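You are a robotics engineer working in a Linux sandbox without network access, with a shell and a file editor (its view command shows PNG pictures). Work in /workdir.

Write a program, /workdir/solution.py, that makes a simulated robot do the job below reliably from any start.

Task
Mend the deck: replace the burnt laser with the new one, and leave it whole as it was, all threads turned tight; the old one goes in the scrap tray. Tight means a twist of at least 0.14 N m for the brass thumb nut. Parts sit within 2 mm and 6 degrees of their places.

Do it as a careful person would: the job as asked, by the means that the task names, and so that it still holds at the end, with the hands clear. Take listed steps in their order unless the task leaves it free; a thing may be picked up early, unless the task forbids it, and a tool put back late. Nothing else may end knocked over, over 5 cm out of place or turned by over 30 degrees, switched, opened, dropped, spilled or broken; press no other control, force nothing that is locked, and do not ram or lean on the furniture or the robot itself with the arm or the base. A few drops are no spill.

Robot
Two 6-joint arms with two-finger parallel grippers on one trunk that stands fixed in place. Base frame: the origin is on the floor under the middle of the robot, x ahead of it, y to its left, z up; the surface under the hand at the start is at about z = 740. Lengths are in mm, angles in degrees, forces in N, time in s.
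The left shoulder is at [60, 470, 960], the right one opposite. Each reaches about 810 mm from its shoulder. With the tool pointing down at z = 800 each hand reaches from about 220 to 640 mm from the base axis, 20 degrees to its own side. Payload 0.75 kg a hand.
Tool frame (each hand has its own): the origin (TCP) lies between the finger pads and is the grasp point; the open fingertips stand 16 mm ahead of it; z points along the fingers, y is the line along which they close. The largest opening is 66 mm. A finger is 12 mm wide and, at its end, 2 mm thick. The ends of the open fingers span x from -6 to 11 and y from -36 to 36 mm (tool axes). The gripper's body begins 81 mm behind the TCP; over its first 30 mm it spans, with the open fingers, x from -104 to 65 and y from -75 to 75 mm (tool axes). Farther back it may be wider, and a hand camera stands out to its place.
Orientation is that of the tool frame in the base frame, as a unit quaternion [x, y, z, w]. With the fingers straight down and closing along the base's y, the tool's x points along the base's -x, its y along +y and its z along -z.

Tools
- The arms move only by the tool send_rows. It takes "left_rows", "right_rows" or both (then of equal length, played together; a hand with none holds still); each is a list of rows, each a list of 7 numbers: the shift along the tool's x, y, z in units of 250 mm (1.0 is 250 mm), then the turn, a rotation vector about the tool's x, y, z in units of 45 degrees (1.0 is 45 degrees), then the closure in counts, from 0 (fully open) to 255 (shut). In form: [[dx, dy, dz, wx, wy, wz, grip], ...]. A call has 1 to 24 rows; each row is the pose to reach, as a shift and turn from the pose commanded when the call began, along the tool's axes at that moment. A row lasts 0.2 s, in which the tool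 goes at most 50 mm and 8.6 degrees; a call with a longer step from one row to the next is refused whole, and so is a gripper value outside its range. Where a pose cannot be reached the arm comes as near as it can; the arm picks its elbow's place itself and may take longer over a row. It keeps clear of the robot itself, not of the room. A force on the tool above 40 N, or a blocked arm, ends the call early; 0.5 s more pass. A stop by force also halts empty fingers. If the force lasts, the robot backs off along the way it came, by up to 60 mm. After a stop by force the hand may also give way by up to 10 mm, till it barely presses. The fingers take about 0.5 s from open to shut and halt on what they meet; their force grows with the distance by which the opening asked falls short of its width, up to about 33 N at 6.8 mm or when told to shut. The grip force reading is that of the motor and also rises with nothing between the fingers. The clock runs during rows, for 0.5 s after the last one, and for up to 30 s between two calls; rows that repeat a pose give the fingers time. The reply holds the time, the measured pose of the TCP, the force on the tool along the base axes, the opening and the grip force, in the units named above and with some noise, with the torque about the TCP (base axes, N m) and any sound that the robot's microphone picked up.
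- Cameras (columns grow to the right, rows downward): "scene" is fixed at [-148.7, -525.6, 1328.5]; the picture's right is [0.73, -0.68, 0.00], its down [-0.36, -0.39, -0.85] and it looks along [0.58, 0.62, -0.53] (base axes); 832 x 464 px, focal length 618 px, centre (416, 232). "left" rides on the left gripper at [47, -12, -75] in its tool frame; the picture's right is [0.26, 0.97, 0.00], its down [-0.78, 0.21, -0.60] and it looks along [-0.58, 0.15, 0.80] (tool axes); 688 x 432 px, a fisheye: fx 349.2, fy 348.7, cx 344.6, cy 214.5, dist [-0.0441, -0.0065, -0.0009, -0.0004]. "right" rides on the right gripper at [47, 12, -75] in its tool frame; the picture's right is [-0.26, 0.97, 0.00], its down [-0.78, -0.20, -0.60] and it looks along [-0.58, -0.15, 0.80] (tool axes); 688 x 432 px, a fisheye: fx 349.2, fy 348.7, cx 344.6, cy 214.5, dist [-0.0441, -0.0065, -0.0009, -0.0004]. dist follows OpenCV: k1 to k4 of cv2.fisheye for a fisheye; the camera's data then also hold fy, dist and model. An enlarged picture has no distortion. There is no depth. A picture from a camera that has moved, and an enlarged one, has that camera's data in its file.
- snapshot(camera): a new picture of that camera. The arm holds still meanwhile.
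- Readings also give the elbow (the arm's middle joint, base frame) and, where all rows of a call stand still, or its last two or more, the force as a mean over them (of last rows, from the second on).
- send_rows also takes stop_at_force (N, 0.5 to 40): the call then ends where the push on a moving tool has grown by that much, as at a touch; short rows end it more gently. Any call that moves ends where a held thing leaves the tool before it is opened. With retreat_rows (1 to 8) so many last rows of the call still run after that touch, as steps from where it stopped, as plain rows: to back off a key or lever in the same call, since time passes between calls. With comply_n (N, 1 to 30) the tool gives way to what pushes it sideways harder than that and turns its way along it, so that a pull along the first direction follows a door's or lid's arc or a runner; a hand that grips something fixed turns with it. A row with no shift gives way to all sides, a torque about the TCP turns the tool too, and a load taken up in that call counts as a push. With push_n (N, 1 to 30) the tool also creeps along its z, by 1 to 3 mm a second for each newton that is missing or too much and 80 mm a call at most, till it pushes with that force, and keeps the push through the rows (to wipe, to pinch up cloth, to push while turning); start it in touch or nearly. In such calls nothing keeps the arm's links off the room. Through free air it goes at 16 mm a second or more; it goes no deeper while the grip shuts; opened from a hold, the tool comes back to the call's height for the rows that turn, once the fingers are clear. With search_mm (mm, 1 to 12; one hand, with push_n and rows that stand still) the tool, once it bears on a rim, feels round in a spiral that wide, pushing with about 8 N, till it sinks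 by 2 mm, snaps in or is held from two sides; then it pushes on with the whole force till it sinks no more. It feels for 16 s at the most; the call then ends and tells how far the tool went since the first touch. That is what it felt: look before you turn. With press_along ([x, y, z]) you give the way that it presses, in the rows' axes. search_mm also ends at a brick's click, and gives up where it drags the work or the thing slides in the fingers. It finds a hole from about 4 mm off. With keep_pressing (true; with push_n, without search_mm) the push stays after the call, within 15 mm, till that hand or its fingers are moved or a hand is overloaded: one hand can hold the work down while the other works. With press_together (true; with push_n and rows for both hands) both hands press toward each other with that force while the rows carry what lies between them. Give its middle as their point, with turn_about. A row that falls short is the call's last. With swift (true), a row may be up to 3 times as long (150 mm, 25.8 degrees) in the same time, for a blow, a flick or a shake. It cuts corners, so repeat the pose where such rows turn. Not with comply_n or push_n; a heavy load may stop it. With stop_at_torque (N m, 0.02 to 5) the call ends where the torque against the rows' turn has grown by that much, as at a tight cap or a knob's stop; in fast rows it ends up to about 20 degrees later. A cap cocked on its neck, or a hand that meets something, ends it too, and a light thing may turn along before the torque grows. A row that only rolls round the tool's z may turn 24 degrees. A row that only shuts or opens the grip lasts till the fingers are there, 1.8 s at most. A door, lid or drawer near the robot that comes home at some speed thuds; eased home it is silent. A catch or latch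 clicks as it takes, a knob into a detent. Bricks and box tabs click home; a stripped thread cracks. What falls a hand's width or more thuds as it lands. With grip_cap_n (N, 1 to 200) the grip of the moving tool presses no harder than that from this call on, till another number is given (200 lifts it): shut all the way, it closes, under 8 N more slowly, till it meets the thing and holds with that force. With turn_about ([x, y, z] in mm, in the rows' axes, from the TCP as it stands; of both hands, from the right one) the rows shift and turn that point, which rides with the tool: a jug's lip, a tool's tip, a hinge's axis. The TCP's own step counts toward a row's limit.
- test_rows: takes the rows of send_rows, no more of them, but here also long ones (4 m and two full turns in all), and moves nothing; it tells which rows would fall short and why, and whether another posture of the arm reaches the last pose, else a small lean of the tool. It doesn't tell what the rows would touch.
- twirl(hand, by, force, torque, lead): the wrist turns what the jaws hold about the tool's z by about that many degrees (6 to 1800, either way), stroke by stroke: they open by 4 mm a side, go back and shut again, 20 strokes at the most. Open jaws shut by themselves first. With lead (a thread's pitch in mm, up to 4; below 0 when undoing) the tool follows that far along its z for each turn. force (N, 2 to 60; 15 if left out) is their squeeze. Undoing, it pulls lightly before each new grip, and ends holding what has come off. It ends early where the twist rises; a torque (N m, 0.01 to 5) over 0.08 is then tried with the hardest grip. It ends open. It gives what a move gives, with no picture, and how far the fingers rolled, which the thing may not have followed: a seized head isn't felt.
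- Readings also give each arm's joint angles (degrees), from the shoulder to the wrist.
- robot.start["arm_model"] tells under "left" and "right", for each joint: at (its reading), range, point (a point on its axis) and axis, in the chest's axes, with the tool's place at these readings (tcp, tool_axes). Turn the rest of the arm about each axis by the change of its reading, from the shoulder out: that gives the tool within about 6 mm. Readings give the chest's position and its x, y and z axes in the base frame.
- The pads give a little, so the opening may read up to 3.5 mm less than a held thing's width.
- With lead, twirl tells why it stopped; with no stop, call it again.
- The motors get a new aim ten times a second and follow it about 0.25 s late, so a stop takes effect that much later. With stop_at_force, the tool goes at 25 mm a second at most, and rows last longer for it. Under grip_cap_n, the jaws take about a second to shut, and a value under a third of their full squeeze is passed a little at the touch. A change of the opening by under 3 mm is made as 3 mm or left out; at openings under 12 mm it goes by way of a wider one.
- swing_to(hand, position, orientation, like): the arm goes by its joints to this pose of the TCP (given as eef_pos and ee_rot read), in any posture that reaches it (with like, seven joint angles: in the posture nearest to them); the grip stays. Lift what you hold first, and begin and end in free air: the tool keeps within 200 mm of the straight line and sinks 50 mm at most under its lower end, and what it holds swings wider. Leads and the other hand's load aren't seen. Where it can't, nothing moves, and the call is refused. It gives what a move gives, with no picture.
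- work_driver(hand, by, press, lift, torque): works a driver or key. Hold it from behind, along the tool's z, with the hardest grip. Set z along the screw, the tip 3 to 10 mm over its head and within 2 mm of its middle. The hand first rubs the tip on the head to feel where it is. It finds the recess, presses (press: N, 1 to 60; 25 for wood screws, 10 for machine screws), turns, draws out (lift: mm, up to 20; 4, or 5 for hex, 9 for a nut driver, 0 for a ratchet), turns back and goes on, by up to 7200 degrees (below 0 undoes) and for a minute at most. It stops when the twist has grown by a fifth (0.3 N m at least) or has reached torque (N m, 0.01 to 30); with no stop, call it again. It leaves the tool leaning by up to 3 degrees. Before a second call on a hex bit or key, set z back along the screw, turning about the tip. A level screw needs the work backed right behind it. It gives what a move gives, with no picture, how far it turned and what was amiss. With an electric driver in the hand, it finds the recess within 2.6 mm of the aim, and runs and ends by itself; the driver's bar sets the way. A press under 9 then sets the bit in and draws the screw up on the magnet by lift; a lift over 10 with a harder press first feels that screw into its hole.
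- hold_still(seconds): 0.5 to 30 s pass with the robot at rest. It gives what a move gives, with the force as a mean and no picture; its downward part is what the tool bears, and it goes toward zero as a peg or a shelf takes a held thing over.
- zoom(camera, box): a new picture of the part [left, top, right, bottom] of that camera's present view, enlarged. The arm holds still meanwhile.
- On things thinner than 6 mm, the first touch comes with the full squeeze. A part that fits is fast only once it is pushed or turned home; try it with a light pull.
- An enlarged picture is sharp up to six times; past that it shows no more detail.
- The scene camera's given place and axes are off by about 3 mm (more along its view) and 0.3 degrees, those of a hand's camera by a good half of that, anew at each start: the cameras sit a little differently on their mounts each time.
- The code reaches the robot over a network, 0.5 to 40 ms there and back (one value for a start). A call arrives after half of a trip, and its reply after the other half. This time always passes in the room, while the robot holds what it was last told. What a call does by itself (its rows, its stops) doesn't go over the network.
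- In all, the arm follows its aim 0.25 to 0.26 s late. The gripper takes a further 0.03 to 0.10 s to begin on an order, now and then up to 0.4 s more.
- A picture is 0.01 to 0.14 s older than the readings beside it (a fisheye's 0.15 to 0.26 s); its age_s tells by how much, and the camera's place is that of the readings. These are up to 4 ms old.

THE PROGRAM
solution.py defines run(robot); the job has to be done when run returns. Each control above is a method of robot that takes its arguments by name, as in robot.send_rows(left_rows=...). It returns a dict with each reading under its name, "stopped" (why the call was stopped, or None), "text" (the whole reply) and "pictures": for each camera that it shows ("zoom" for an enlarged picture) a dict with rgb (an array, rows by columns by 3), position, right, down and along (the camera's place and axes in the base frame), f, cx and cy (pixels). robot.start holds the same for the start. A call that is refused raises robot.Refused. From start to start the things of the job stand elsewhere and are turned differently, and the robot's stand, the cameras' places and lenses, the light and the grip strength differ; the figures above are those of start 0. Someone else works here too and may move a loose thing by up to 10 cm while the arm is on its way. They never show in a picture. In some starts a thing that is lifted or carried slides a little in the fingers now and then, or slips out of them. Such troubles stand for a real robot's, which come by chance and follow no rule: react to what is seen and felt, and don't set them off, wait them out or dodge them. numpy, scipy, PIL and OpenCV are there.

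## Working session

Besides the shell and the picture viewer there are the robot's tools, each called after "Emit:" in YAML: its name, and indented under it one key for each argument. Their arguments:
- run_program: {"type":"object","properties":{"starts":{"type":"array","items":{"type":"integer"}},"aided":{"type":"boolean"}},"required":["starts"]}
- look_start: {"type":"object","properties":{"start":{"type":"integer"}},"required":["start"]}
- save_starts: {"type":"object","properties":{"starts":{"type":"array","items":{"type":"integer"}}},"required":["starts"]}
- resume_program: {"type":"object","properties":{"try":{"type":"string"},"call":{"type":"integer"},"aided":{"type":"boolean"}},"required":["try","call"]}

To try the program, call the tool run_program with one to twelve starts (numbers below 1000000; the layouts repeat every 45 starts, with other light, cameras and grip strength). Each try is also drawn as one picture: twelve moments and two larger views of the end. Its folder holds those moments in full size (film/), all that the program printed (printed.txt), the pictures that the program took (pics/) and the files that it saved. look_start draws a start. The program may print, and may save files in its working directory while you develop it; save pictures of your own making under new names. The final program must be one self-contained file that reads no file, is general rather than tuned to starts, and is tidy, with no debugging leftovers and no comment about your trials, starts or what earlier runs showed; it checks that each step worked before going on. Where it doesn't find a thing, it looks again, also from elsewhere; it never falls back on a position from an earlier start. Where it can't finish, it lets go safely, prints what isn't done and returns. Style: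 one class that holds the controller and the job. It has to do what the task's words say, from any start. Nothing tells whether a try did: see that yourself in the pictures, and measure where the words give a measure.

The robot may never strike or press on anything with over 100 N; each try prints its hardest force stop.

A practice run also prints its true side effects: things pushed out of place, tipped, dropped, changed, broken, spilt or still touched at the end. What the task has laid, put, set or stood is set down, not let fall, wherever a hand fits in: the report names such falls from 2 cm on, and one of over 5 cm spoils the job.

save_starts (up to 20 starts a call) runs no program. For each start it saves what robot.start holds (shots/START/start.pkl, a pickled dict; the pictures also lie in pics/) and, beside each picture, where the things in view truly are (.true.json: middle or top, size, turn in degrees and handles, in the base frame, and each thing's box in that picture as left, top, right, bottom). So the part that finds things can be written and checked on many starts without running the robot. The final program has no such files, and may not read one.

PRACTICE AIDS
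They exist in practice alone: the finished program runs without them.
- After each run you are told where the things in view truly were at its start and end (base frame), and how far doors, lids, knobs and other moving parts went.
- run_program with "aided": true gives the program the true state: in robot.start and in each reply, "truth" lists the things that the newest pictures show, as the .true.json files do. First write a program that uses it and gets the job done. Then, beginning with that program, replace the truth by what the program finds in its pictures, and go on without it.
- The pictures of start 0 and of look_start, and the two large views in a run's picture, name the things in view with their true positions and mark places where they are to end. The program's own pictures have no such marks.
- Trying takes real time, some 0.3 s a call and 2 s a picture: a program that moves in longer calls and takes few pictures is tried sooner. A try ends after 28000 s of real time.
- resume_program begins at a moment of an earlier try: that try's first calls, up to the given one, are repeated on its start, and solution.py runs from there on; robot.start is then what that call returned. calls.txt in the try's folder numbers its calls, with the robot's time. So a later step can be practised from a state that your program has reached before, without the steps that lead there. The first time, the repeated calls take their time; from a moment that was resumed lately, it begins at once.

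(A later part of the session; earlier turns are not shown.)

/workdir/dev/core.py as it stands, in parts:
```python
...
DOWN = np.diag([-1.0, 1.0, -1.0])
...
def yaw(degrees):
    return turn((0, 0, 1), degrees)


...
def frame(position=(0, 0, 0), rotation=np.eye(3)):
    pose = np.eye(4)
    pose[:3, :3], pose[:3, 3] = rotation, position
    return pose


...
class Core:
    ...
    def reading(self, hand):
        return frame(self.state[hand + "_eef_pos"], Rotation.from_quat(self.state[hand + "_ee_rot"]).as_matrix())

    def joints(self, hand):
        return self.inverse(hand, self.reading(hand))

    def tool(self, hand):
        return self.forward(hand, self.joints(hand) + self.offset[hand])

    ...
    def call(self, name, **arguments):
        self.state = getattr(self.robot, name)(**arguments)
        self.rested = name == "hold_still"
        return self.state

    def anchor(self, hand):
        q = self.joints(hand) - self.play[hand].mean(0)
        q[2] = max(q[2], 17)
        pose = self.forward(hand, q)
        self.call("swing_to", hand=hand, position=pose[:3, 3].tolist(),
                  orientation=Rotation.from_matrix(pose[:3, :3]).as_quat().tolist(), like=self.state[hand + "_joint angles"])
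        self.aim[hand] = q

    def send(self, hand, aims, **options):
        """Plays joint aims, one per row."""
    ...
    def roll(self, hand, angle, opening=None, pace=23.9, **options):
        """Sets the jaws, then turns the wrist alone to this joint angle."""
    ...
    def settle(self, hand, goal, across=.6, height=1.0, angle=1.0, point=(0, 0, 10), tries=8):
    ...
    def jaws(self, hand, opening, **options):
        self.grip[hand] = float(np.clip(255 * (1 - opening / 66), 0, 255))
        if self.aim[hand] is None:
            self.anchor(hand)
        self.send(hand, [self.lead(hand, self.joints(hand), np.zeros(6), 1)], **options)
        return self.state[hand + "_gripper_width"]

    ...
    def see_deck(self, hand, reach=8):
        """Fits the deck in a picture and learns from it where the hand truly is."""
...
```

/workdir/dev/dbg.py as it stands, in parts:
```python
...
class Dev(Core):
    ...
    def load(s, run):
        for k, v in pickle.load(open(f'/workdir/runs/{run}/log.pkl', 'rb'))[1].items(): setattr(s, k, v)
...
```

View /workdir/start0/pics/000_scene.png

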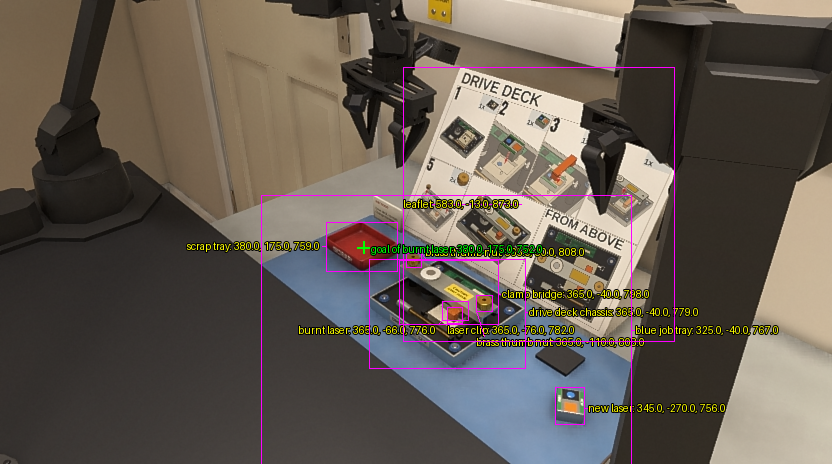

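```bash
cd /workdir && cat runs/019_start0/printed.txt | tail -60; cat dev/lab.py; cat summ.py; cat mont.py; python3 summ.py $(seq 0 44)
```

```text
 541.7 deck right 0.79 [ 0.01 -0.23 -0.29] [-0.03 -0.03 -0.11]
first q6 167.3 Fz -3.7 Tz 0.01 w 20.3 813.0 -11.0 [363.0, -42.0] -91.0  
 549.7 settle right 1 [ 0.31  0.19  0.12  0.42  0.21 -0.1 ]
stroke q6 167.2 Fz 2.8 Tz 0.04 w 20.3 812.0 14.0 [363.0, -42.0] -91.0  
 557.4 settle right 0 [-0.22  0.48  1.03  0.29  0.29  0.  ]
stroke q6 167.4 Fz 3.5 Tz 0.05 w 20.5 811.0 42.0 [363.0, -42.0] -91.0  
 565.1 settle right 0 [ 0.13  0.6   1.07  0.46  0.1  -0.  ]
stroke q6 167.1 Fz 0.6 Tz -0.03 w 20.6 810.0 67.0 [363.0, -42.0] -91.0  
 575.2 settle right 3 [ 1.33  0.36  1.29  0.23 -0.34 -0.03]
stroke q6 167.2 Fz 2.7 Tz -0.04 w 20.8 810.0 93.0 [363.0, -42.0] -91.0  
 583.8 settle right 1 [ 0.14  0.99  1.48  0.23 -0.34 -0.15]
part q6 21.0 Fz -1.8 Tz -0.07 w 20.8 810.0 -96.0 [364.0, -42.0] -90.0  
27 q6 26.9 Fz -1.7 Tz -0.05 w 20.8 810.0 -102.0 [364.0, -42.0] -90.0  
32 q6 31.6 Fz -2.9 Tz -0.12 w 20.8 810.0 -107.0 [364.0, -42.0] -90.0  
37 q6 36.6 Fz -3.5 Tz -0.08 w 20.8 810.0 -112.0 [364.0, -42.0] -90.0  
42 q6 41.5 Fz -2.8 Tz -0.05 w 20.8 810.0 -117.0 [364.0, -42.0] -90.0  
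47 q6 46.9 Fz -2.7 Tz -0.07 w 20.8 810.0 -122.0 [364.0, -42.0] -90.0  
52 q6 51.7 Fz -3.3 Tz -0.09 w 20.8 810.0 -127.0 [364.0, -42.0] -90.0  
57 q6 56.9 Fz -2.9 Tz -0.03 w 20.8 810.0 -132.0 [364.0, -42.0] -90.0  
62 q6 61.9 Fz -1.4 Tz -0.09 w 20.8 810.0 -137.0 [364.0, -42.0] -90.0  
67 q6 66.8 Fz -2.5 Tz -0.07 w 20.8 810.0 -142.0 [364.0, -42.0] -90.0  
72 q6 72.0 Fz -1.3 Tz -0.05 w 20.8 811.0 -147.0 [364.0, -42.0] -90.0  
77 q6 76.6 Fz -2.3 Tz -0.06 w 20.8 811.0 -152.0 [364.0, -42.0] -90.0  
82 q6 81.9 Fz -2.3 Tz -0.03 w 20.8 811.0 -157.0 [364.0, -42.0] -90.0  
87 q6 86.6 Fz -2.0 Tz -0.07 w 20.8 811.0 -162.0 [364.0, -42.0] -90.0  
92 q6 91.6 Fz -2.4 Tz -0.07 w 20.8 811.0 -167.0 [364.0, -42.0] -90.0  
97 q6 96.5 Fz -1.9 Tz -0.10 w 20.8 811.0 -172.0 [364.0, -42.0] -90.0  
102 q6 101.6 Fz -1.6 Tz -0.04 w 20.8 811.0 -177.0 [364.0, -42.0] -90.0  
107 q6 106.7 Fz -0.5 Tz 0.00 w 20.8 811.0 178.0 [364.0, -42.0] -90.0  
112 q6 111.5 Fz -1.4 Tz -0.10 w 20.8 811.0 173.0 [364.0, -42.0] -90.0  
117 q6 116.9 Fz 0.5 Tz -0.02 w 20.8 811.0 168.0 [364.0, -42.0] -90.0  
122 q6 121.7 Fz -1.1 Tz -0.02 w 20.8 811.0 163.0 [364.0, -42.0] -90.0  
127 q6 126.6 Fz -0.6 Tz -0.01 w 20.8 811.0 158.0 [364.0, -42.0] -90.0  
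132 q6 131.8 Fz -2.6 Tz -0.09 w 20.8 811.0 153.0 [364.0, -42.0] -90.0  
137 q6 137.0 Fz 0.6 Tz -0.03 w 20.8 811.0 148.0 [364.0, -42.0] -90.0  
142 q6 141.6 Fz -2.8 Tz -0.04 w 20.8 811.0 143.0 [364.0, -42.0] -90.0  
147 q6 146.8 Fz -2.2 Tz -0.05 w 20.8 811.0 138.0 [364.0, -42.0] -90.0  
152 q6 152.1 Fz -1.1 Tz -0.07 w 20.8 811.0 133.0 [364.0, -42.0] -90.0  
157 q6 156.5 Fz -3.6 Tz -0.10 w 20.8 811.0 128.0 [363.0, -42.0] -91.0  
162 q6 161.6 Fz -2.5 Tz -0.11 w 20.8 811.0 123.0 [363.0, -42.0] -91.0  
['stopped', 'text', 'time', 'left_eef_pos', 'left_ee_rot', 'left_ft_force', 'left_mean force', 'left_torque', 'left_gripper_width', 'left_grasp_force', 'left_joint angles', 'left_elbow', 'right_eef_pos', 'right_ee_rot', 'right_ft_force', 'right_mean force', 'right_torque', 'right_gripper_width', 'right_grasp_force', 'right_joint angles', 'right_elbow', 'chest position', 'chest axes', 'truth', 'pictures']
still q6 161.6 Fz -8.0 Tz -0.10 w 20.8 812.0 123.0 [363.0, -42.0] -91.0  
open q6 161.7 Fz -3.7 Tz 0.01 w 29.8 809.0 123.0 [363.0, -43.0] -91.0  
import sys; sys.path.insert(0,'/workdir/dev')
import pickle, os
from core import *
from PIL import Image
np.set_printoptions(precision=2,suppress=True,linewidth=200)
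class FakeRobot: start={'pictures':{}}
C=Core(FakeRobot)
def prep(v):
    v['smooth']=features(v['rgb'],.8)
    if 'hidden' not in v: v['hidden']=np.zeros(v['rgb'].shape[:2],np.uint8)
    return v
def ortho(v,T,z,x0,x1,y0,y1,res,step=10):
    """T: model->camera"""
    xs=np.arange(x1,x0,-res); ys=np.arange(y1,y0,-res)
    X,Y=np.meshgrid(xs,ys,indexing='ij'); uv=C.project(v,apply(T,np.dstack([X,Y,np.full_like(X,z,float)]))).astype(np.float32)
    img=cv2.remap(v['rgb'],uv[...,0],uv[...,1],cv2.INTER_LINEAR); img=(255*(img/255.)**.7).astype(np.uint8)
    if step:
      for x in np.arange(np.floor(x1/step)*step,x0+res,-step):
        r=int(round((x1-x)/res)); img[r,::5]=(0,255,255); cv2.putText(img,str(int(x)),(0,r),0,0.35,(255,255,0))
      for y in np.arange(np.floor(y1/step)*step,y0+res,-step):
        r=int(round((y1-y)/res)); img[::5,r]=(0,255,255); cv2.putText(img,str(int(y)),(r,10),0,0.35,(255,255,0))
    return img
def overlay(v,model,T,img=None):
    img=(255*(v['rgb']/255.)**.7).astype(np.uint8) if img is None else img
    P,n,sh,q,seen=C.match_edges(v,shown(model,T),T,1.5)
    for p,k,o in zip(C.project(v,P),q,seen):
        if o: cv2.circle(img,(int(p[0]*8),int(p[1]*8)),9,(0,255,0) if k>.25 else (255,0,255),-1,cv2.LINE_AA,3)
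    return img
def sheet(ims,cols,scale=1,name='pics/m.png'):
    h=max(i.shape[0] for i in ims); w=max(i.shape[1] for i in ims); W=np.zeros((h*((len(ims)+cols-1)//cols),w*cols,3),np.uint8)
    for k,i in enumerate(ims): W[k//cols*h:k//cols*h+i.shape[0],k%cols*w:k%cols*w+i.shape[1]]=i
    Image.fromarray(cv2.resize(W,None,fx=scale,fy=scale,interpolation=cv2.INTER_AREA)).save(name)
import json,sys,pickle,glob
import numpy as np
for s in map(int,sys.argv[1:]):
    T={}
    for c in ('scene','left','right'):
        for t in json.load(open(f'shots/{s}/pics/000_{c}.true.json'))['things']:
            if 'centre' in t: T[(t['name'],tuple(t['centre']))]=t
    d=pickle.load(open(f'shots/{s}/start.pkl','rb'))
    print(s,d['left_eef_pos'],d['right_eef_pos'],d['chest position'],d['pictures']['scene']['position'])
    print('   ',' | '.join(f"{k[0][:9]} {int(k[1][0])},{int(k[1][1])},{int(k[1][2])} y{int(t['yaw'])}" for k,t in sorted(T.items())))
import sys
from PIL import Image, ImageDraw
out,cols=sys.argv[1],int(sys.argv[2]); sc=float(sys.argv[3]); fs=sys.argv[4:]
ims=[Image.open(f).convert('RGB') for f in fs]
ims=[i.resize((int(i.width*sc),int(i.height*sc)),Image.LANCZOS) for i in ims]
w=max(i.width for i in ims);h=max(i.height for i in ims)
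W=Image.new('RGB',(w*cols,h*((len(ims)+cols-1)//cols)))
for k,i in enumerate(ims):
    ImageDraw.Draw(i).text((3,3),fs[k].split('/')[-1],fill=(255,255,0))
    W.paste(i,((k%cols)*w,(k//cols)*h))
W.save(out)
0 [347.5, 67.3, 985.5] [397.7, -270.5, 1007.9] [-0.0, -0.1, 960.1] [-148.7 -525.6 1328.5]
    blue job  325,-40,767 y-90 | brass thu 365,-110,808 y-90 | brass thu 365,30,808 y-90 | burnt las 365,-66,776 y-90 | clamp bri 365,-40,798 y-90 | drive dec 365,-40,779 y-90 | laser cli 365,-76,782 y-90 | leaflet 583,-13,873 y-89 | new laser 345,-270,756 y-145 | scrap tra 380,175,759 y-90
1 [333.5, 119.6, 1016.1] [354.3, -222.9, 1072.8] [-0.1, -0.1, 960.0] [ 199.1  567.4 1373.4]
    blue job  425,-40,767 y-90 | brass thu 465,-110,808 y-90 | brass thu 465,30,808 y-90 | burnt las 465,-66,776 y-90 | clamp bri 465,-40,798 y-90 | drive dec 465,-40,779 y-90 | laser cli 465,-76,782 y-90 | leaflet 680,-40,873 y-90 | new laser 425,-249,756 y-167 | scrap tra 480,175,759 y-90
2 [275.5, 89.6, 1056.4] [367.5, -199.2, 1004.9] [0.1, -0.0, 959.9] [  65.6  -84.9 1662.1]
    blue job  325,-40,767 y-90 | brass thu 365,-110,808 y-90 | brass thu 365,30,808 y-90 | burnt las 365,-66,776 y-90 | clamp bri 365,-40,798 y-90 | drive dec 365,-40,779 y-90 | laser cli 365,-76,782 y-90 | leaflet 580,-40,873 y-90 | new laser 379,-258,756 y-55 | scrap tra 380,175,759 y-90
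3 [333.5, 119.8, 1043.6] [347.7, -233.2, 1084.4] [-0.1, -0.1, 960.2] [  23.9 -399.5 1505.2]
    blue job  325,-40,767 y-90 | brass thu 365,-110,808 y-90 | brass thu 365,30,808 y-90 | burnt las 365,-66,776 y-90 | clamp bri 365,-40,798 y-90 | drive dec 365,-40,779 y-90 | laser cli 365,-76,782 y-90 | leaflet 580,-40,873 y-90 | new laser 370,-191,760 y9 | scrap tra 380,175,759 y-90
4 [276.6, 87.0, 1080.2] [367.2, -201.2, 1021.6] [-0.1, -0.1, 959.8] [-137.6 -880.1 1527.5]
    blue job  425,-40,767 y-90 | brass thu 465,-110,808 y-90 | brass thu 465,30,808 y-90 | burnt las 465,-66,776 y-90 | clamp bri 465,-40,798 y-90 | drive dec 465,-40,779 y-90 | laser cli 465,-76,782 y-90 | leaflet 680,-40,873 y-90 | new laser 515,-304,756 y-49 | scrap tra 480,175,759 y-90
5 [318.1, 155.6, 1047.7] [333.4, -117.1, 1004.3] [0.0, -0.0, 960.0] [ -82.  -405.6 1318.4]
    blue job  375,10,767 y-90 | brass thu 415,-60,808 y-90 | brass thu 415,80,808 y-90 | burnt las 415,-16,776 y-90 | clamp bri 415,10,798 y-90 | drive dec 415,10,779 y-90 | laser cli 415,-26,782 y-90 | leaflet 633,32,873 y-90 | new laser 472,-114,756 y85 | scrap tra 430,225,759 y-90
6 [319.7, 153.3, 1061.5] [278.5, -79.4, 1083.6] [-0.0, -0.1, 959.9] [  82.   997.5 1475.4]
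    blue job  425,60,767 y-90 | brass thu 465,-10,808 y-90 | brass thu 465,130,808 y-90 | burnt las 465,34,776 y-90 | clamp bri 465,60,798 y-90 | drive dec 465,60,779 y-90 | laser cli 465,24,782 y-90 | leaflet 680,60,873 y-90 | new laser 451,-115,756 y19 | scrap tra 480,275,759 y-90
7 [350.1, 229.4, 1022.5] [279.1, -77.4, 1062.1] [0.1, 0.0, 959.9] [ 133.   102.7 1674.6]
    blue job  375,60,767 y-90 | brass thu 415,-10,808 y-90 | brass thu 415,130,808 y-90 | burnt las 415,34,776 y-90 | clamp bri 415,60,798 y-90 | drive dec 415,60,779 y-90 | laser cli 415,24,782 y-90 | leaflet 630,60,873 y-90 | new laser 481,-187,756 y-45 | scrap tra 448,216,759 y171
8 [348.5, 62.0, 990.3] [307.1, -177.2, 1089.1] [0.1, 0.0, 960.0] [ 275.2 -636.  1399.1]
    blue job  475,-90,767 y-90 | brass thu 515,-160,808 y-90 | brass thu 515,-20,808 y-90 | burnt las 515,-116,776 y-90 | clamp bri 515,-90,798 y-90 | drive dec 515,-90,779 y-90 | laser cli 515,-126,782 y-90 | leaflet 730,-90,873 y-90 | new laser 488,-283,756 y-29 | scrap tra 505,77,759 y64
9 [285.1, 56.3, 1060.2] [322.4, -146.4, 1009.8] [-0.0, 0.0, 959.9] [ -86.2 -359.5 1503.4]
    blue job  325,-40,767 y-90 | brass thu 365,-110,808 y-90 | brass thu 365,30,808 y-90 | burnt las 365,-66,776 y-90 | clamp bri 365,-40,798 y-90 | drive dec 365,-40,779 y-90 | laser cli 365,-76,782 y-90 | leaflet 580,-40,873 y-90 | new laser 316,-221,756 y19 | scrap tra 380,175,759 y-90
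10 [328.2, 134.1, 1042.9] [274.0, -94.3, 1058.9] [-0.1, 0.0, 960.0] [ 124.2  748.6 1040.7]
    blue job  375,10,767 y-90 | brass thu 415,-60,808 y-90 | brass thu 415,80,808 y-90 | burnt las 415,-16,776 y-90 | clamp bri 415,10,798 y-90 | drive dec 415,10,779 y-90 | laser cli 415,-26,782 y-90 | leaflet 630,10,873 y-90 | new laser 377,-204,756 y44 | scrap tra 430,225,759 y-90
11 [279.2, 77.6, 1074.6] [306.5, -177.0, 1085.3] [-0.1, -0.1, 959.9] [-160.7 -537.8 1217.1]
    blue job  325,-40,767 y-90 | brass thu 365,-110,808 y-90 | brass thu 365,30,808 y-90 | burnt las 365,-66,776 y-90 | clamp bri 365,-40,798 y-90 | drive dec 365,-40,779 y-90 | laser cli 365,-76,782 y-90 | leaflet 580,-40,873 y-90 | new laser 354,-201,756 y102 | scrap tra 358,110,759 y14
12 [348.2, 63.1, 963.0] [351.5, -227.5, 1077.0] [-0.0, 0.0, 959.9] [ 166.8 -155.9 1668.6]
    blue job  375,-40,767 y-90 | brass thu 415,-110,808 y-90 | brass thu 415,30,808 y-90 | burnt las 415,-66,776 y-90 | clamp bri 415,-40,798 y-90 | drive dec 415,-40,779 y-90 | laser cli 415,-76,782 y-90 | leaflet 630,-40,873 y-90 | new laser 427,-299,756 y-164 | scrap tra 402,116,759 y-17
13 [346.6, 70.1, 1028.3] [339.5, -244.5, 1073.5] [-0.0, -0.1, 959.9] [  75.4  126.4 1647.9]
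    blue job  325,-90,767 y-90 | brass thu 365,-160,808 y-90 | brass thu 365,-20,808 y-90 | burnt las 365,-116,776 y-90 | clamp bri 365,-90,798 y-90 | drive dec 365,-90,779 y-90 | laser cli 365,-126,782 y-90 | leaflet 580,-90,873 y-90 | new laser 390,-331,756 y50 | scrap tra 380,125,759 y-90
14 [423.4, 282.5, 1042.5] [278.0, -84.1, 1086.7] [0.1, -0.0, 959.9] [ 151.8  735.6 1308.4]
    blue job  375,60,767 y-90 | brass thu 415,-10,808 y-90 | brass thu 415,130,808 y-90 | burnt las 415,34,776 y-90 | clamp bri 415,60,798 y-90 | drive dec 415,60,779 y-90 | laser cli 415,24,782 y-90 | leaflet 630,60,873 y-90 | new laser 489,-63,756 y-96 | scrap tra 370,218,759 y-171
15 [328.4, 133.3, 1039.9] [478.8, -339.2, 991.2] [0.2, 0.0, 960.0] [ 135.3 -449.4 1569.8]
    blue job  425,-40,767 y-90 | brass thu 465,-110,808 y-90 | brass thu 465,30,808 y-90 | burnt las 465,-66,776 y-90 | clamp bri 465,-40,798 y-90 | drive dec 465,-40,779 y-90 | laser cli 465,-76,782 y-90 | leaflet 682,-59,873 y-90 | new laser 501,-308,756 y52 | scrap tra 480,175,759 y-90
16 [343.2, 87.8, 1044.6] [325.0, -264.1, 1079.4] [-0.0, 0.0, 960.1] [ 199.3  622.5 1042.2]
    blue job  425,-90,767 y-90 | brass thu 465,-160,808 y-90 | brass thu 465,-20,808 y-90 | burnt las 465,-116,776 y-90 | clamp bri 465,-90,798 y-90 | drive dec 465,-90,779 y-90 | laser cli 465,-126,782 y-90 | leaflet 680,-90,873 y-90 | new laser 452,-284,756 y51 | scrap tra 412,62,759 y12
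17 [345.5, 74.0, 962.9] [362.0, -208.9, 1011.5] [-0.1, 0.1, 960.0] [ 138.1 -667.2 1320.9]
    blue job  425,-40,767 y-90 | brass thu 465,-110,808 y-90 | brass thu 465,30,808 y-90 | burnt las 465,-66,776 y-90 | clamp bri 465,-40,798 y-90 | drive dec 465,-40,779 y-90 | laser cli 465,-76,782 y-90 | leaflet 682,7,873 y-90 | new laser 463,-290,756 y44 | scrap tra 480,175,759 y-90
18 [349.3, 60.1, 1001.7] [431.6, -346.5, 1000.3] [-0.0, -0.2, 960.0] [  83.8 -818.9 1133.9]
    blue job  375,-90,767 y-90 | brass thu 415,-160,808 y-90 | brass thu 415,-20,808 y-90 | burnt las 415,-116,776 y-90 | clamp bri 415,-90,798 y-90 | drive dec 415,-90,779 y-90 | laser cli 415,-126,782 y-90 | leaflet 630,-90,873 y-90 | new laser 444,-351,756 y155 | scrap tra 430,125,759 y-90
19 [346.2, 73.0, 998.5] [343.5, -239.6, 1092.1] [0.0, 0.0, 959.9] [  99.     7.2 1634.3]
    blue job  425,-90,767 y-90 | brass thu 465,-160,808 y-90 | brass thu 465,-20,808 y-90 | burnt las 465,-116,776 y-90 | clamp bri 465,-90,798 y-90 | drive dec 465,-90,779 y-90 | laser cli 465,-126,782 y-90 | leaflet 680,-90,873 y-90 | new laser 421,-209,756 y87 | scrap tra 472,72,759 y80
20 [401.8, 115.3, 963.2] [375.4, -183.3, 1005.2] [-0.0, -0.2, 960.0] [  -17.5 -1055.3  1207.7]
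    blue job  325,-40,767 y-90 | brass thu 365,-110,808 y-90 | brass thu 365,30,808 y-90 | burnt las 365,-66,776 y-90 | clamp bri 365,-40,798 y-90 | drive dec 365,-40,779 y-90 | laser cli 365,-76,782 y-90 | leaflet 580,-40,873 y-90 | new laser 441,-220,761 y106 | scrap tra 380,175,759 y-90
21 [281.6, 70.4, 1053.2] [342.2, -239.8, 1067.5] [0.0, -0.1, 960.1] [-199.4 -510.  1198.9]
    blue job  325,-40,767 y-90 | brass thu 365,-110,808 y-90 | brass thu 365,30,808 y-90 | burnt las 365,-66,776 y-90 | clamp bri 365,-40,798 y-90 | drive dec 365,-40,779 y-90 | laser cli 365,-76,782 y-90 | leaflet 580,-40,873 y-90 | new laser 391,-219,762 y-22 | scrap tra 380,175,759 y-90
22 [344.7, 80.3, 1026.8] [350.2, -228.6, 1082.7] [-0.0, 0.0, 960.0] [ 282.2  -87.7 1657.8]
    blue job  475,-90,767 y-90 | brass thu 515,-160,808 y-90 | brass thu 515,-20,808 y-90 | burnt las 515,-116,776 y-90 | clamp bri 515,-90,798 y-90 | drive dec 515,-90,779 y-90 | laser cli 515,-126,782 y-90 | new laser 514,-268,756 y-85 | scrap tra 530,125,759 y-90
23 [349.9, 53.3, 998.2] [344.0, -237.7, 1044.5] [-0.2, -0.0, 960.1] [-104.9  418.6 1309. ]
    blue job  325,-90,767 y-90 | brass thu 365,-160,808 y-90 | brass thu 365,-20,808 y-90 | burnt las 365,-116,776 y-90 | clamp bri 365,-90,798 y-90 | drive dec 365,-90,779 y-90 | laser cli 365,-126,782 y-90 | leaflet 585,-77,873 y-90 | new laser 410,-320,756 y123 | scrap tra 388,73,759 y-80
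24 [262.3, 124.1, 1091.0] [328.6, -132.8, 1039.5] [0.0, 0.1, 960.1] [-129.2 -475.1 1321.8]
    blue job  325,10,767 y-90 | brass thu 365,-60,808 y-90 | brass thu 365,80,808 y-90 | burnt las 365,-16,776 y-90 | clamp bri 365,10,798 y-90 | drive dec 365,10,779 y-90 | laser cli 365,-26,782 y-90 | leaflet 580,10,873 y-90 | new laser 408,-196,760 y-179 | scrap tra 380,225,759 y-90
25 [331.8, 124.6, 997.3] [377.6, -180.0, 991.0] [-0.1, 0.0, 960.1] [-150.6  486.5 1312.7]
    blue job  325,10,767 y-90 | brass thu 365,-60,808 y-90 | brass thu 365,80,808 y-90 | burnt las 365,-16,776 y-90 | clamp bri 365,10,798 y-90 | drive dec 365,10,779 y-90 | laser cli 365,-26,782 y-90 | leaflet 580,10,873 y-90 | new laser 385,-220,756 y-180 | scrap tra 330,171,759 y-157
26 [278.0, 83.8, 1053.9] [323.8, -143.4, 1015.6] [-0.1, 0.0, 960.1] [  18.5 -904.1 1517.6]
    blue job  425,-40,767 y-90 | brass thu 465,-110,808 y-90 | brass thu 465,30,808 y-90 | burnt las 465,-66,776 y-90 | clamp bri 465,-40,798 y-90 | drive dec 465,-40,779 y-90 | laser cli 465,-76,782 y-90 | leaflet 680,-40,873 y-90 | new laser 387,-167,756 y5 | scrap tra 513,113,759 y-167
27 [341.2, 94.7, 993.4] [384.8, -246.7, 1031.8] [0.0, 0.1, 960.1] [ 156.1 -707.7 1290.7]
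    blue job  375,-90,767 y-90 | brass thu 415,-160,808 y-90 | brass thu 415,-20,808 y-90 | burnt las 415,-116,776 y-90 | clamp bri 415,-90,798 y-90 | drive dec 415,-90,779 y-90 | laser cli 415,-126,782 y-90 | leaflet 630,-90,873 y-90 | new laser 379,-283,756 y24 | scrap tra 430,125,759 y-90
28 [352.1, 36.0, 961.3] [392.5, -295.1, 1046.6] [0.0, -0.1, 960.1] [-357.9  545.2 1606.3]
    blue job  325,-90,767 y-90 | brass thu 365,-160,808 y-90 | brass thu 365,-20,808 y-90 | burnt las 365,-116,776 y-90 | clamp bri 365,-90,798 y-90 | drive dec 365,-90,779 y-90 | laser cli 365,-126,782 y-90 | leaflet 580,-90,873 y-90 | new laser 424,-299,760 y-105 | scrap tra 380,125,759 y-90
29 [275.5, 91.3, 1066.6] [269.2, -108.0, 1065.7] [-0.1, 0.1, 960.0] [ 103.6  751.3 1104.5]
    blue job  325,10,767 y-90 | brass thu 365,-60,808 y-90 | brass thu 365,80,808 y-90 | burnt las 365,-16,776 y-90 | clamp bri 365,10,798 y-90 | drive dec 365,10,779 y-90 | laser cli 365,-26,782 y-90 | leaflet 583,-44,873 y-89 | new laser 417,-248,756 y176 | scrap tra 380,225,759 y-90
30 [315.0, 162.7, 1089.2] [370.2, -195.1, 1017.9] [0.0, 0.1, 959.9] [ 178.   -44.1 1674.2]
    blue job  375,10,767 y-90 | brass thu 415,-60,808 y-90 | brass thu 415,80,808 y-90 | burnt las 415,-16,776 y-90 | clamp bri 415,10,798 y-90 | drive dec 415,10,779 y-90 | laser cli 415,-26,782 y-90 | leaflet 630,10,873 y-90 | new laser 339,-124,756 y11 | scrap tra 396,167,759 y-177
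31 [281.7, 68.8, 1052.0] [328.6, -258.6, 1051.9] [-0.1, 0.0, 960.0] [ 224.5  472.5 1365.2]
    blue job  425,-90,767 y-90 | brass thu 465,-160,808 y-90 | brass thu 465,-20,808 y-90 | burnt las 465,-116,776 y-90 | clamp bri 465,-90,798 y-90 | drive dec 465,-90,779 y-90 | laser cli 465,-126,782 y-90 | leaflet 680,-90,873 y-90 | new laser 491,-347,756 y-85 | scrap tra 482,70,759 y-7
32 [283.6, 62.4, 1082.4] [422.3, -316.0, 1064.1] [-0.3, 0.1, 959.9] [ -81.7 -423.9 1523.5]
    blue job  325,-90,767 y-90 | brass thu 365,-160,808 y-90 | brass thu 365,-20,808 y-90 | burnt las 365,-116,776 y-90 | clamp bri 365,-90,798 y-90 | drive dec 365,-90,779 y-90 | laser cli 365,-126,782 y-90 | leaflet 580,-90,873 y-90 | new laser 290,-214,756 y-118 | scrap tra 344,70,759 y105
33 [289.0, 22.2, 1040.5] [392.5, -287.1, 1027.1] [0.1, 0.1, 960.2] [-233.7  441.6 1178.2]
    blue job  325,-90,767 y-90 | brass thu 365,-160,808 y-90 | brass thu 365,-20,808 y-90 | burnt las 365,-116,776 y-90 | clamp bri 365,-90,798 y-90 | drive dec 365,-90,779 y-90 | laser cli 365,-126,782 y-90 | leaflet 580,-90,873 y-90 | new laser 419,-315,756 y136 | scrap tra 380,125,759 y-90
34 [352.4, 28.3, 962.3] [404.3, -322.9, 1012.9] [0.0, -0.1, 960.0] [  16.8 -428.  1533.2]
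    blue job  325,-90,767 y-90 | brass thu 365,-160,808 y-90 | brass thu 365,-20,808 y-90 | burnt las 365,-116,776 y-90 | clamp bri 365,-90,798 y-90 | drive dec 365,-90,779 y-90 | laser cli 365,-126,782 y-90 | leaflet 580,-90,873 y-90 | new laser 353,-256,756 y153 | scrap tra 379,79,759 y139
35 [349.0, 61.6, 1020.3] [342.5, -240.6, 1051.7] [-0.0, 0.0, 960.1] [ -86.7  474.4 1303.2]
    blue job  325,-40,767 y-90 | brass thu 365,-110,808 y-90 | brass thu 365,30,808 y-90 | burnt las 365,-66,776 y-90 | clamp bri 365,-40,798 y-90 | drive dec 365,-40,779 y-90 | laser cli 365,-76,782 y-90 | leaflet 583,-61,873 y-90 | new laser 351,-273,756 y20 | scrap tra 369,128,759 y31
36 [337.6, 106.5, 1002.4] [313.6, -165.2, 1064.8] [-0.1, 0.1, 959.8] [-149.8  508.3 1320.2]
    blue job  325,-90,767 y-90 | brass thu 365,-160,808 y-90 | brass thu 365,-20,808 y-90 | burnt las 365,-116,776 y-90 | clamp bri 365,-90,798 y-90 | drive dec 365,-90,779 y-90 | laser cli 365,-126,782 y-90 | leaflet 580,-90,873 y-90 | new laser 294,34,756 y49 | scrap tra 380,125,759 y-90
37 [349.3, 59.8, 1010.0] [397.3, -316.0, 1093.2] [0.2, -0.0, 960.1] [-148.  -903.2 1580.4]
    blue job  425,-140,767 y-90 | brass thu 465,-210,808 y-90 | brass thu 465,-70,808 y-90 | burnt las 465,-166,776 y-90 | clamp bri 465,-140,798 y-90 | drive dec 465,-140,779 y-90 | laser cli 465,-176,782 y-90 | leaflet 680,-140,873 y-90 | new laser 506,-392,756 y-91 | scrap tra 480,75,759 y-90
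38 [289.6, 11.8, 1043.3] [305.4, -323.4, 1039.4] [0.1, -0.0, 960.0] [ -55.5  291.2 1501.7]
    blue job  325,-140,767 y-90 | brass thu 365,-210,808 y-90 | brass thu 365,-70,808 y-90 | burnt las 365,-166,776 y-90 | clamp bri 365,-140,798 y-90 | drive dec 365,-140,779 y-90 | laser cli 365,-176,782 y-90 | leaflet 580,-140,873 y-90 | new laser 314,-281,756 y-74 | scrap tra 380,75,759 y-90
39 [343.1, 88.4, 1023.0] [361.7, -210.1, 1010.1] [0.1, -0.1, 959.8] [ 214.8 -170.8 1704.5]
    blue job  475,-90,767 y-90 | brass thu 515,-160,808 y-90 | brass thu 515,-20,808 y-90 | burnt las 515,-116,776 y-90 | clamp bri 515,-90,798 y-90 | drive dec 515,-90,779 y-90 | laser cli 515,-126,782 y-90 | leaflet 730,-90,873 y-90 | new laser 616,-338,756 y169 | scrap tra 530,125,759 y-90
40 [287.2, 41.4, 1060.5] [368.0, -283.8, 1073.6] [0.1, 0.1, 960.1] [ 182.6  514.3 1415. ]
    blue job  425,-90,767 y-90 | brass thu 465,-160,808 y-90 | brass thu 465,-20,808 y-90 | burnt las 465,-116,776 y-90 | clamp bri 465,-90,798 y-90 | drive dec 465,-90,779 y-90 | laser cli 465,-126,782 y-90 | leaflet 680,-90,873 y-90 | new laser 404,-219,756 y94 | scrap tra 480,125,759 y-90
41 [353.4, 17.5, 962.0] [336.0, -249.3, 1075.5] [-0.1, 0.1, 960.1] [ 177.9 -697.7 1393.5]
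    blue job  425,-140,767 y-90 | brass thu 465,-210,808 y-90 | brass thu 465,-70,808 y-90 | burnt las 465,-166,776 y-90 | clamp bri 465,-140,798 y-90 | drive dec 465,-140,779 y-90 | laser cli 465,-176,782 y-90 | leaflet 685,-160,873 y-90 | new laser 438,-303,756 y117 | scrap tra 426,18,759 y160
42 [375.0, 185.1, 986.8] [330.1, -128.5, 1004.9] [0.2, -0.2, 960.1] [-178.  -418.6 1313.1]
    blue job  325,10,767 y-90 | brass thu 365,-60,808 y-90 | brass thu 365,80,808 y-90 | burnt las 365,-16,776 y-90 | clamp bri 365,10,798 y-90 | drive dec 365,10,779 y-90 | laser cli 365,-26,782 y-90 | leaflet 580,10,873 y-90 | new laser 419,-133,762 y130 | scrap tra 337,171,759 y85
43 [306.2, 178.9, 1070.6] [392.4, -143.3, 964.0] [-0.0, 0.1, 960.0] [  13.5 -354.1 1506.9]
    blue job  325,10,767 y-90 | brass thu 365,-60,808 y-90 | brass thu 365,80,808 y-90 | burnt las 365,-16,776 y-90 | clamp bri 365,10,798 y-90 | drive dec 365,10,779 y-90 | laser cli 365,-26,782 y-90 | leaflet 580,10,873 y-90 | new laser 427,-110,756 y-87 | scrap tra 349,177,759 y72
44 [274.6, 94.4, 1073.7] [371.8, -191.6, 1000.8] [-0.0, 0.1, 960.0] [ 143.5  642.6 1362.1]
    blue job  375,-40,767 y-90 | brass thu 415,-110,808 y-90 | brass thu 415,30,808 y-90 | burnt las 415,-66,776 y-90 | clamp bri 415,-40,798 y-90 | drive dec 415,-40,779 y-90 | laser cli 415,-76,782 y-90 | leaflet 633,-77,873 y-90 | new laser 350,-196,756 y-110 | scrap tra 430,175,759 y-90
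```

```bash
cd /workdir && cat > dev/e14.py <<'EOF'
def run(robot):
    d=Dev(robot); d.load('016_start0')
    h='right'; d.grip[h]=255; d.aim[h]=None; d.held[h]=None
    def heading(h):
        R=d.tool(h)[:3,:3]; return np.degrees(np.arctan2(-R[1,0],-R[0,0]))
    def say(tag,tr=True):
        r=d.state; out=[]
        if tr:
            T=robot.snapshot(camera='scene')['truth']
            t=[t for t in T if 'thumb' in t['name'] and t['centre'][2]>770][0]; k=[t for t in T if 'deck' in t['name']][0]
            out=t['centre'][2],t['yaw'],k['centre'][:2],k['yaw']
        Tz=d.reading(h)[:3,2]@r[h+'_torque']
        print(tag,'q6 %.1f'%d.joints(h)[5],'z %.1f'%(d.tool(h)[2,3]-748),'Fz',r[h+'_ft_force'][2],'Tz %.2f'%Tz,'w',r[h+'_gripper_width'],*out,r.get('heard') or '',r['stopped'] or '')
        return Tz
    def press(deg):
        q=d.aim[h].copy(); q[1]=d.joints(h)[1]-d.play[h][0,1]+deg; d.send(h,[q])
    d.see_deck(h); d.anchor(h); press(.2)
    d.roll(h,168); say('first')
    for k in range(7):
        d.roll(h,-168,30)
        d.settle(h,d.deck@frame((0,-70,53+19.5+max(0,4.-.93*k)),yaw(heading(h))@DOWN)@frame((-2,0,0)),across=1,height=1.5,angle=1.5,tries=3) if 0 else d.settle(h,d.deck@frame((0,-70,53+19.5+max(0,4.-.93*k)),yaw(heading(h))@DOWN),across=1,height=1.5,angle=1.5,tries=3)
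        d.jaws(h,0); press(.3 if k<4 else .8)
        ok=d.roll(h,168,pace=24 if k<4 else 15,stop_at_torque=.08); say('stroke')
        if not ok: print(d.state['text']); break
    d.call('hold_still',seconds=1); say('still')
    for k in range(25):
        d.call('send_rows',right_rows=[[0,0,0,0,0,3/45,255]])
        if say('step',k%3==0)<-.3 or 'heard' in d.state['text']: break
    d.call('hold_still',seconds=1); say('still')
    d.call('send_rows',right_rows=[[0,0,0,0,0,0,140]]); say('open')
EOF
cat dev/core.py dev/dbg.py dev/e14.py > solution.py
```

```text
(no output)
```

Emit:
resume_program:
  try: "016_start0"
  call: 527
  aided: true

```text
start 0: the program ran to its end; ended at 623 s after 51 calls; force stops 0; side effects: none; picture: runs/020_start0/film.png
truly, at the start (base frame, mm): new laser middle [345.0, -270.0, 756.0], turned -145.0 degrees; clamp bridge middle [365.0, -40.0, 798.0], turned -90.0 degrees; laser clip middle [365.0, -76.0, 782.0], turned -90.0 degrees; brass thumb nut middle [365.0, 30.0, 808.0], turned -90.0 degrees; brass thumb nut middle [365.0, -110.0, 808.0], turned -90.0 degrees; burnt laser middle [365.0, -66.0, 776.0], turned -90.0 degrees; scrap tray top [380.0, 175.0, 752.0], turned -90.0 degrees; drive deck chassis middle [365.0, -40.0, 779.0], turned -90.0 degrees; scrap tray middle [380.0, 175.0, 759.0], turned -90.0 degrees; blue job tray middle [325.0, -40.0, 767.0], turned -90.0 degrees; leaflet middle [583.0, -13.0, 873.0], turned -89.0 degrees
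truly, at the end (base frame, mm): new laser middle [363.0, -68.0, 776.0], turned -90.0 degrees; clamp bridge middle [363.0, -42.0, 798.0], turned -90.0 degrees; laser clip middle [363.0, -78.0, 782.0], turned -90.0 degrees; brass thumb nut middle [244.0, 91.0, 755.0], turned -63.0 degrees; brass thumb nut middle [363.0, -112.0, 808.0], turned 162.0 degrees; burnt laser middle [423.0, -158.0, 756.0], turned -90.0 degrees; scrap tray top [380.0, 175.0, 752.0], turned -90.0 degrees; drive deck chassis middle [363.0, -42.0, 779.0], turned -90.0 degrees; blue job tray middle [325.0, -40.0, 767.0], turned -90.0 degrees; leaflet middle [583.0, -13.0, 873.0], turned -89.0 degrees; scrap tray middle [380.0, 175.0, 759.0], turned -90.0 degrees
 541.7 deck right 0.79 [ 0.   -0.23 -0.29] [-0.03 -0.04 -0.11]
first q6 167.1 z 78.2 Fz 5.4 Tz -0.02 w 20.3 813.0 -11.0 [363.0, -42.0] -90.0  
 550.4 settle right 1 [-0.06  0.72 -0.99  0.52  0.25 -0.4 ]
stroke q6 167.1 z 76.6 Fz 4.9 Tz -0.05 w 20.4 812.0 15.0 [363.0, -42.0] -90.0  
 562.2 settle right 2 [ 0.16 -0.75 -1.37  0.14  0.36 -0.16]
stroke q6 167.4 z 76.0 Fz 5.3 Tz 0.01 w 20.3 811.0 43.0 [363.0, -42.0] -90.0  
 574.3 settle right 1 [ 0.41 -0.13  0.59  0.31  0.18 -0.48]
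stroke q6 167.3 z 73.3 Fz 5.8 Tz 0.07 w 20.6 810.0 69.0 [363.0, -42.0] -90.0  
 585.2 settle right 1 [ 0.66  0.1   0.94  0.49 -0.   -0.27]
stroke q6 167.2 z 72.2 Fz 7.5 Tz 0.01 w 20.8 810.0 94.0 [363.0, -42.0] -90.0  
 595.1 settle right 1 [-0.22 -0.43 -0.94  0.17  0.26 -0.27]
stroke q6 167.7 z 73.6 Fz 11.0 Tz 0.03 w 20.8 809.0 119.0 [363.0, -42.0] -90.0  
 611.0 settle right 2 [ 0.16 -0.09  0.8   0.3   0.3   0.1 ]
stroke q6 144.1 z 69.9 Fz 1.3 Tz 0.15 w 20.5 808.0 162.0 [363.0, -42.0] -90.0  stopped in row 23 (right hand): the torque grew by the amount asked; the commanded pose is now the measured one
time: 618.1
left_eef_pos: [272.3, 295.9, 1011.4]
left_ee_rot: [-0.029, 0.999, -0.044, 0.001]
left_ft_force: [-0.2, 0.5, -0.3]
left_torque: [-0.01, -0.02, 0.01]
left_gripper_width: 40.3
left_grasp_force: 0.0
left_joint angles: [36.6, -17.3, 0.0, 117.6, 4.0, 76.5, 38.9]
left_elbow: [33.9, 488.7, 1263.9]
right_eef_pos: [360.7, -102.2, 819.6]
right_ee_rot: [0.714, 0.699, 0.024, 0.014]
right_ft_force: [0.3, 1.5, 1.3]
right_torque: [-0.01, 0.07, -0.15]
right_gripper_width: 20.5
right_grasp_force: 32.3
right_joint angles: [51.5, 32.8, 0.0, 89.5, -2.4, 55.1, 144.0]
right_elbow: [192.1, -303.0, 1180.1]
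right joints allow a turn about the tool's z of: [30.0, -310.0]
chest position: [-0.0, -0.1, 960.1]
chest axes: [[1.0, 0.0, 0.0], [0.0, 1.0, 0.0], [0.0, 0.0, 1.0]]
stopped in row 23 (right hand): the torque grew by the amount asked; the commanded pose is now the measured one
still q6 143.5 z 70.0 Fz -0.2 Tz 0.14 w 20.3 808.0 162.0 [363.0, -42.0] -90.0  
step q6 144.3 z 70.1 Fz 0.2 Tz -0.36 w 20.3 808.0 162.0 [363.0, -42.0] -90.0  
still q6 144.8 z 70.1 Fz 0.1 Tz -0.24 w 20.3 808.0 162.0 [363.0, -42.0] -90.0  
open q6 145.9 z 70.1 Fz 1.6 Tz 0.02 w 30.4 808.0 162.0 [363.0, -42.0] -90.0
```

```bash
cd /workdir && tail -12 runs/020_start0/calls.txt | cut -c1-200; cat > dev/e15.py <<'EOF'
def run(robot):
    d=Dev(robot); d.load('016_start0')
    h='right'
    def tz(): return d.reading(h)[:3,2]@d.state[h+'_torque']
    def yawt():
        T=robot.snapshot(camera='scene')['truth']
        t=[t for t in T if 'thumb' in t['name'] and t['centre'][2]>770][0]; k=[t for t in T if 'deck' in t['name']][0]
        return t['yaw'],k['centre'][:2],k['yaw']
    def step(a,g=255): d.call('send_rows',right_rows=[[0,0,0,0,0,a/45,g]])
    def ramp(tag,a,n,until=None):
        step(0); q0=d.joints(h)[5]; out=[]
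        for k in range(n):
            step(a); out.append('%.1f/%.2f'%(d.joints(h)[5]-q0,tz()))
            if 'heard' in d.state['text']: out.append(d.state['text'][-40:])
            if until and until(tz()): break
        print(tag,' '.join(out),d.state[h+'_gripper_width'],yawt())
        step(0,140)
    ramp('undo',-.5,14)
    step(0); step(-10); step(0,140); print(yawt())
    ramp('do',1,30,lambda t:t<-.2)
    ramp('undo',-.5,12)
    ramp('do',.7,25)
    ramp('undo',-.5,12)
EOF
cat dev/core.py dev/dbg.py dev/e15.py > solution.py
```

```text
567 612.3 s send_rows
568 613.0 s send_rows
569 618.1 s send_rows
570 618.1 s snapshot
571 619.7 s hold_still
572 619.7 s snapshot
573 620.5 s send_rows
574 620.5 s snapshot
575 622.0 s hold_still
576 622.0 s snapshot
577 622.8 s send_rows
578 622.8 s snapshot
```

Emit:
resume_program:
  try: "020_start0"
  call: 577
  aided: true

```text
start 0: the program ran to its end; ended at 683 s after 85 calls; force stops 0; side effects: none; picture: runs/021_start0/film.png
truly, at the start (base frame, mm): new laser middle [345.0, -270.0, 756.0], turned -145.0 degrees; clamp bridge middle [365.0, -40.0, 798.0], turned -90.0 degrees; laser clip middle [365.0, -76.0, 782.0], turned -90.0 degrees; brass thumb nut middle [365.0, 30.0, 808.0], turned -90.0 degrees; brass thumb nut middle [365.0, -110.0, 808.0], turned -90.0 degrees; burnt laser middle [365.0, -66.0, 776.0], turned -90.0 degrees; scrap tray top [380.0, 175.0, 752.0], turned -90.0 degrees; drive deck chassis middle [365.0, -40.0, 779.0], turned -90.0 degrees; scrap tray middle [380.0, 175.0, 759.0], turned -90.0 degrees; blue job tray middle [325.0, -40.0, 767.0], turned -90.0 degrees; leaflet middle [583.0, -13.0, 873.0], turned -89.0 degrees
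truly, at the end (base frame, mm): new laser middle [363.0, -68.0, 776.0], turned -91.0 degrees; clamp bridge middle [362.0, -42.0, 798.0], turned -91.0 degrees; laser clip middle [363.0, -78.0, 782.0], turned -91.0 degrees; brass thumb nut middle [244.0, 91.0, 755.0], turned -63.0 degrees; brass thumb nut middle [362.0, -112.0, 808.0], turned 167.0 degrees; burnt laser middle [423.0, -158.0, 756.0], turned -90.0 degrees; scrap tray top [380.0, 175.0, 752.0], turned -90.0 degrees; drive deck chassis middle [363.0, -42.0, 779.0], turned -91.0 degrees; blue job tray middle [325.0, -40.0, 767.0], turned -90.0 degrees; leaflet middle [583.0, -13.0, 873.0], turned -89.0 degrees; scrap tray middle [380.0, 175.0, 759.0], turned -90.0 degrees
undo 0.1/-0.06 -0.2/0.04 -0.7/0.12 -1.1/0.13 -1.4/0.15 -1.8/0.14 -2.3/0.20 -2.4/0.18 -3.2/0.22 -3.9/0.20 -4.1/0.14 -4.9/0.16 -5.0/0.21 -5.7/0.24 20.3 (164.0, [363.0, -42.0], -90.0)
(173.0, [364.0, -42.0], -90.0)
do 0.4/-0.03 0.9/-0.11 1.5/-0.22 20.3 (173.0, [363.0, -42.0], -90.0)
undo 0.0/0.11 -0.3/0.20 -0.6/0.16 -1.2/0.16 -1.5/0.19 -2.2/0.20 -2.4/0.24 -3.2/0.15 -3.4/0.19 -4.1/0.15 -4.4/0.17 -5.5/0.15 20.3 (178.0, [363.0, -42.0], -90.0)
do 0.0/-0.10 0.5/-0.19 0.9/-0.29 1.3/-0.25 2.3/-0.21 3.1/-0.20 3.7/-0.30 4.0/-0.26 5.1/-0.32 5.4/-0.31 6.2/-0.26 6.7/-0.28 7.4/-0.28 8.0/-0.38 9.4/-0.24 9.8/-0.28 10.2/-0.37 10.8/-0.33 12.1/-0.23 12.4/-0.32 13.0/-0.35 13.5/-0.34 14.2/-0.35 14.8/-0.36 15.8/-0.29 20.3 (166.0, [363.0, -42.0], -91.0)
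undo 0.0/0.08 -0.5/0.15 -0.6/0.10 -1.1/0.12 -1.4/0.13 -2.2/0.05 -2.8/0.07 -3.1/0.19 -3.4/0.12 -3.7/0.20 -4.6/0.14 -4.9/0.22 20.3 (167.0, [363.0, -42.0], -91.0)
```

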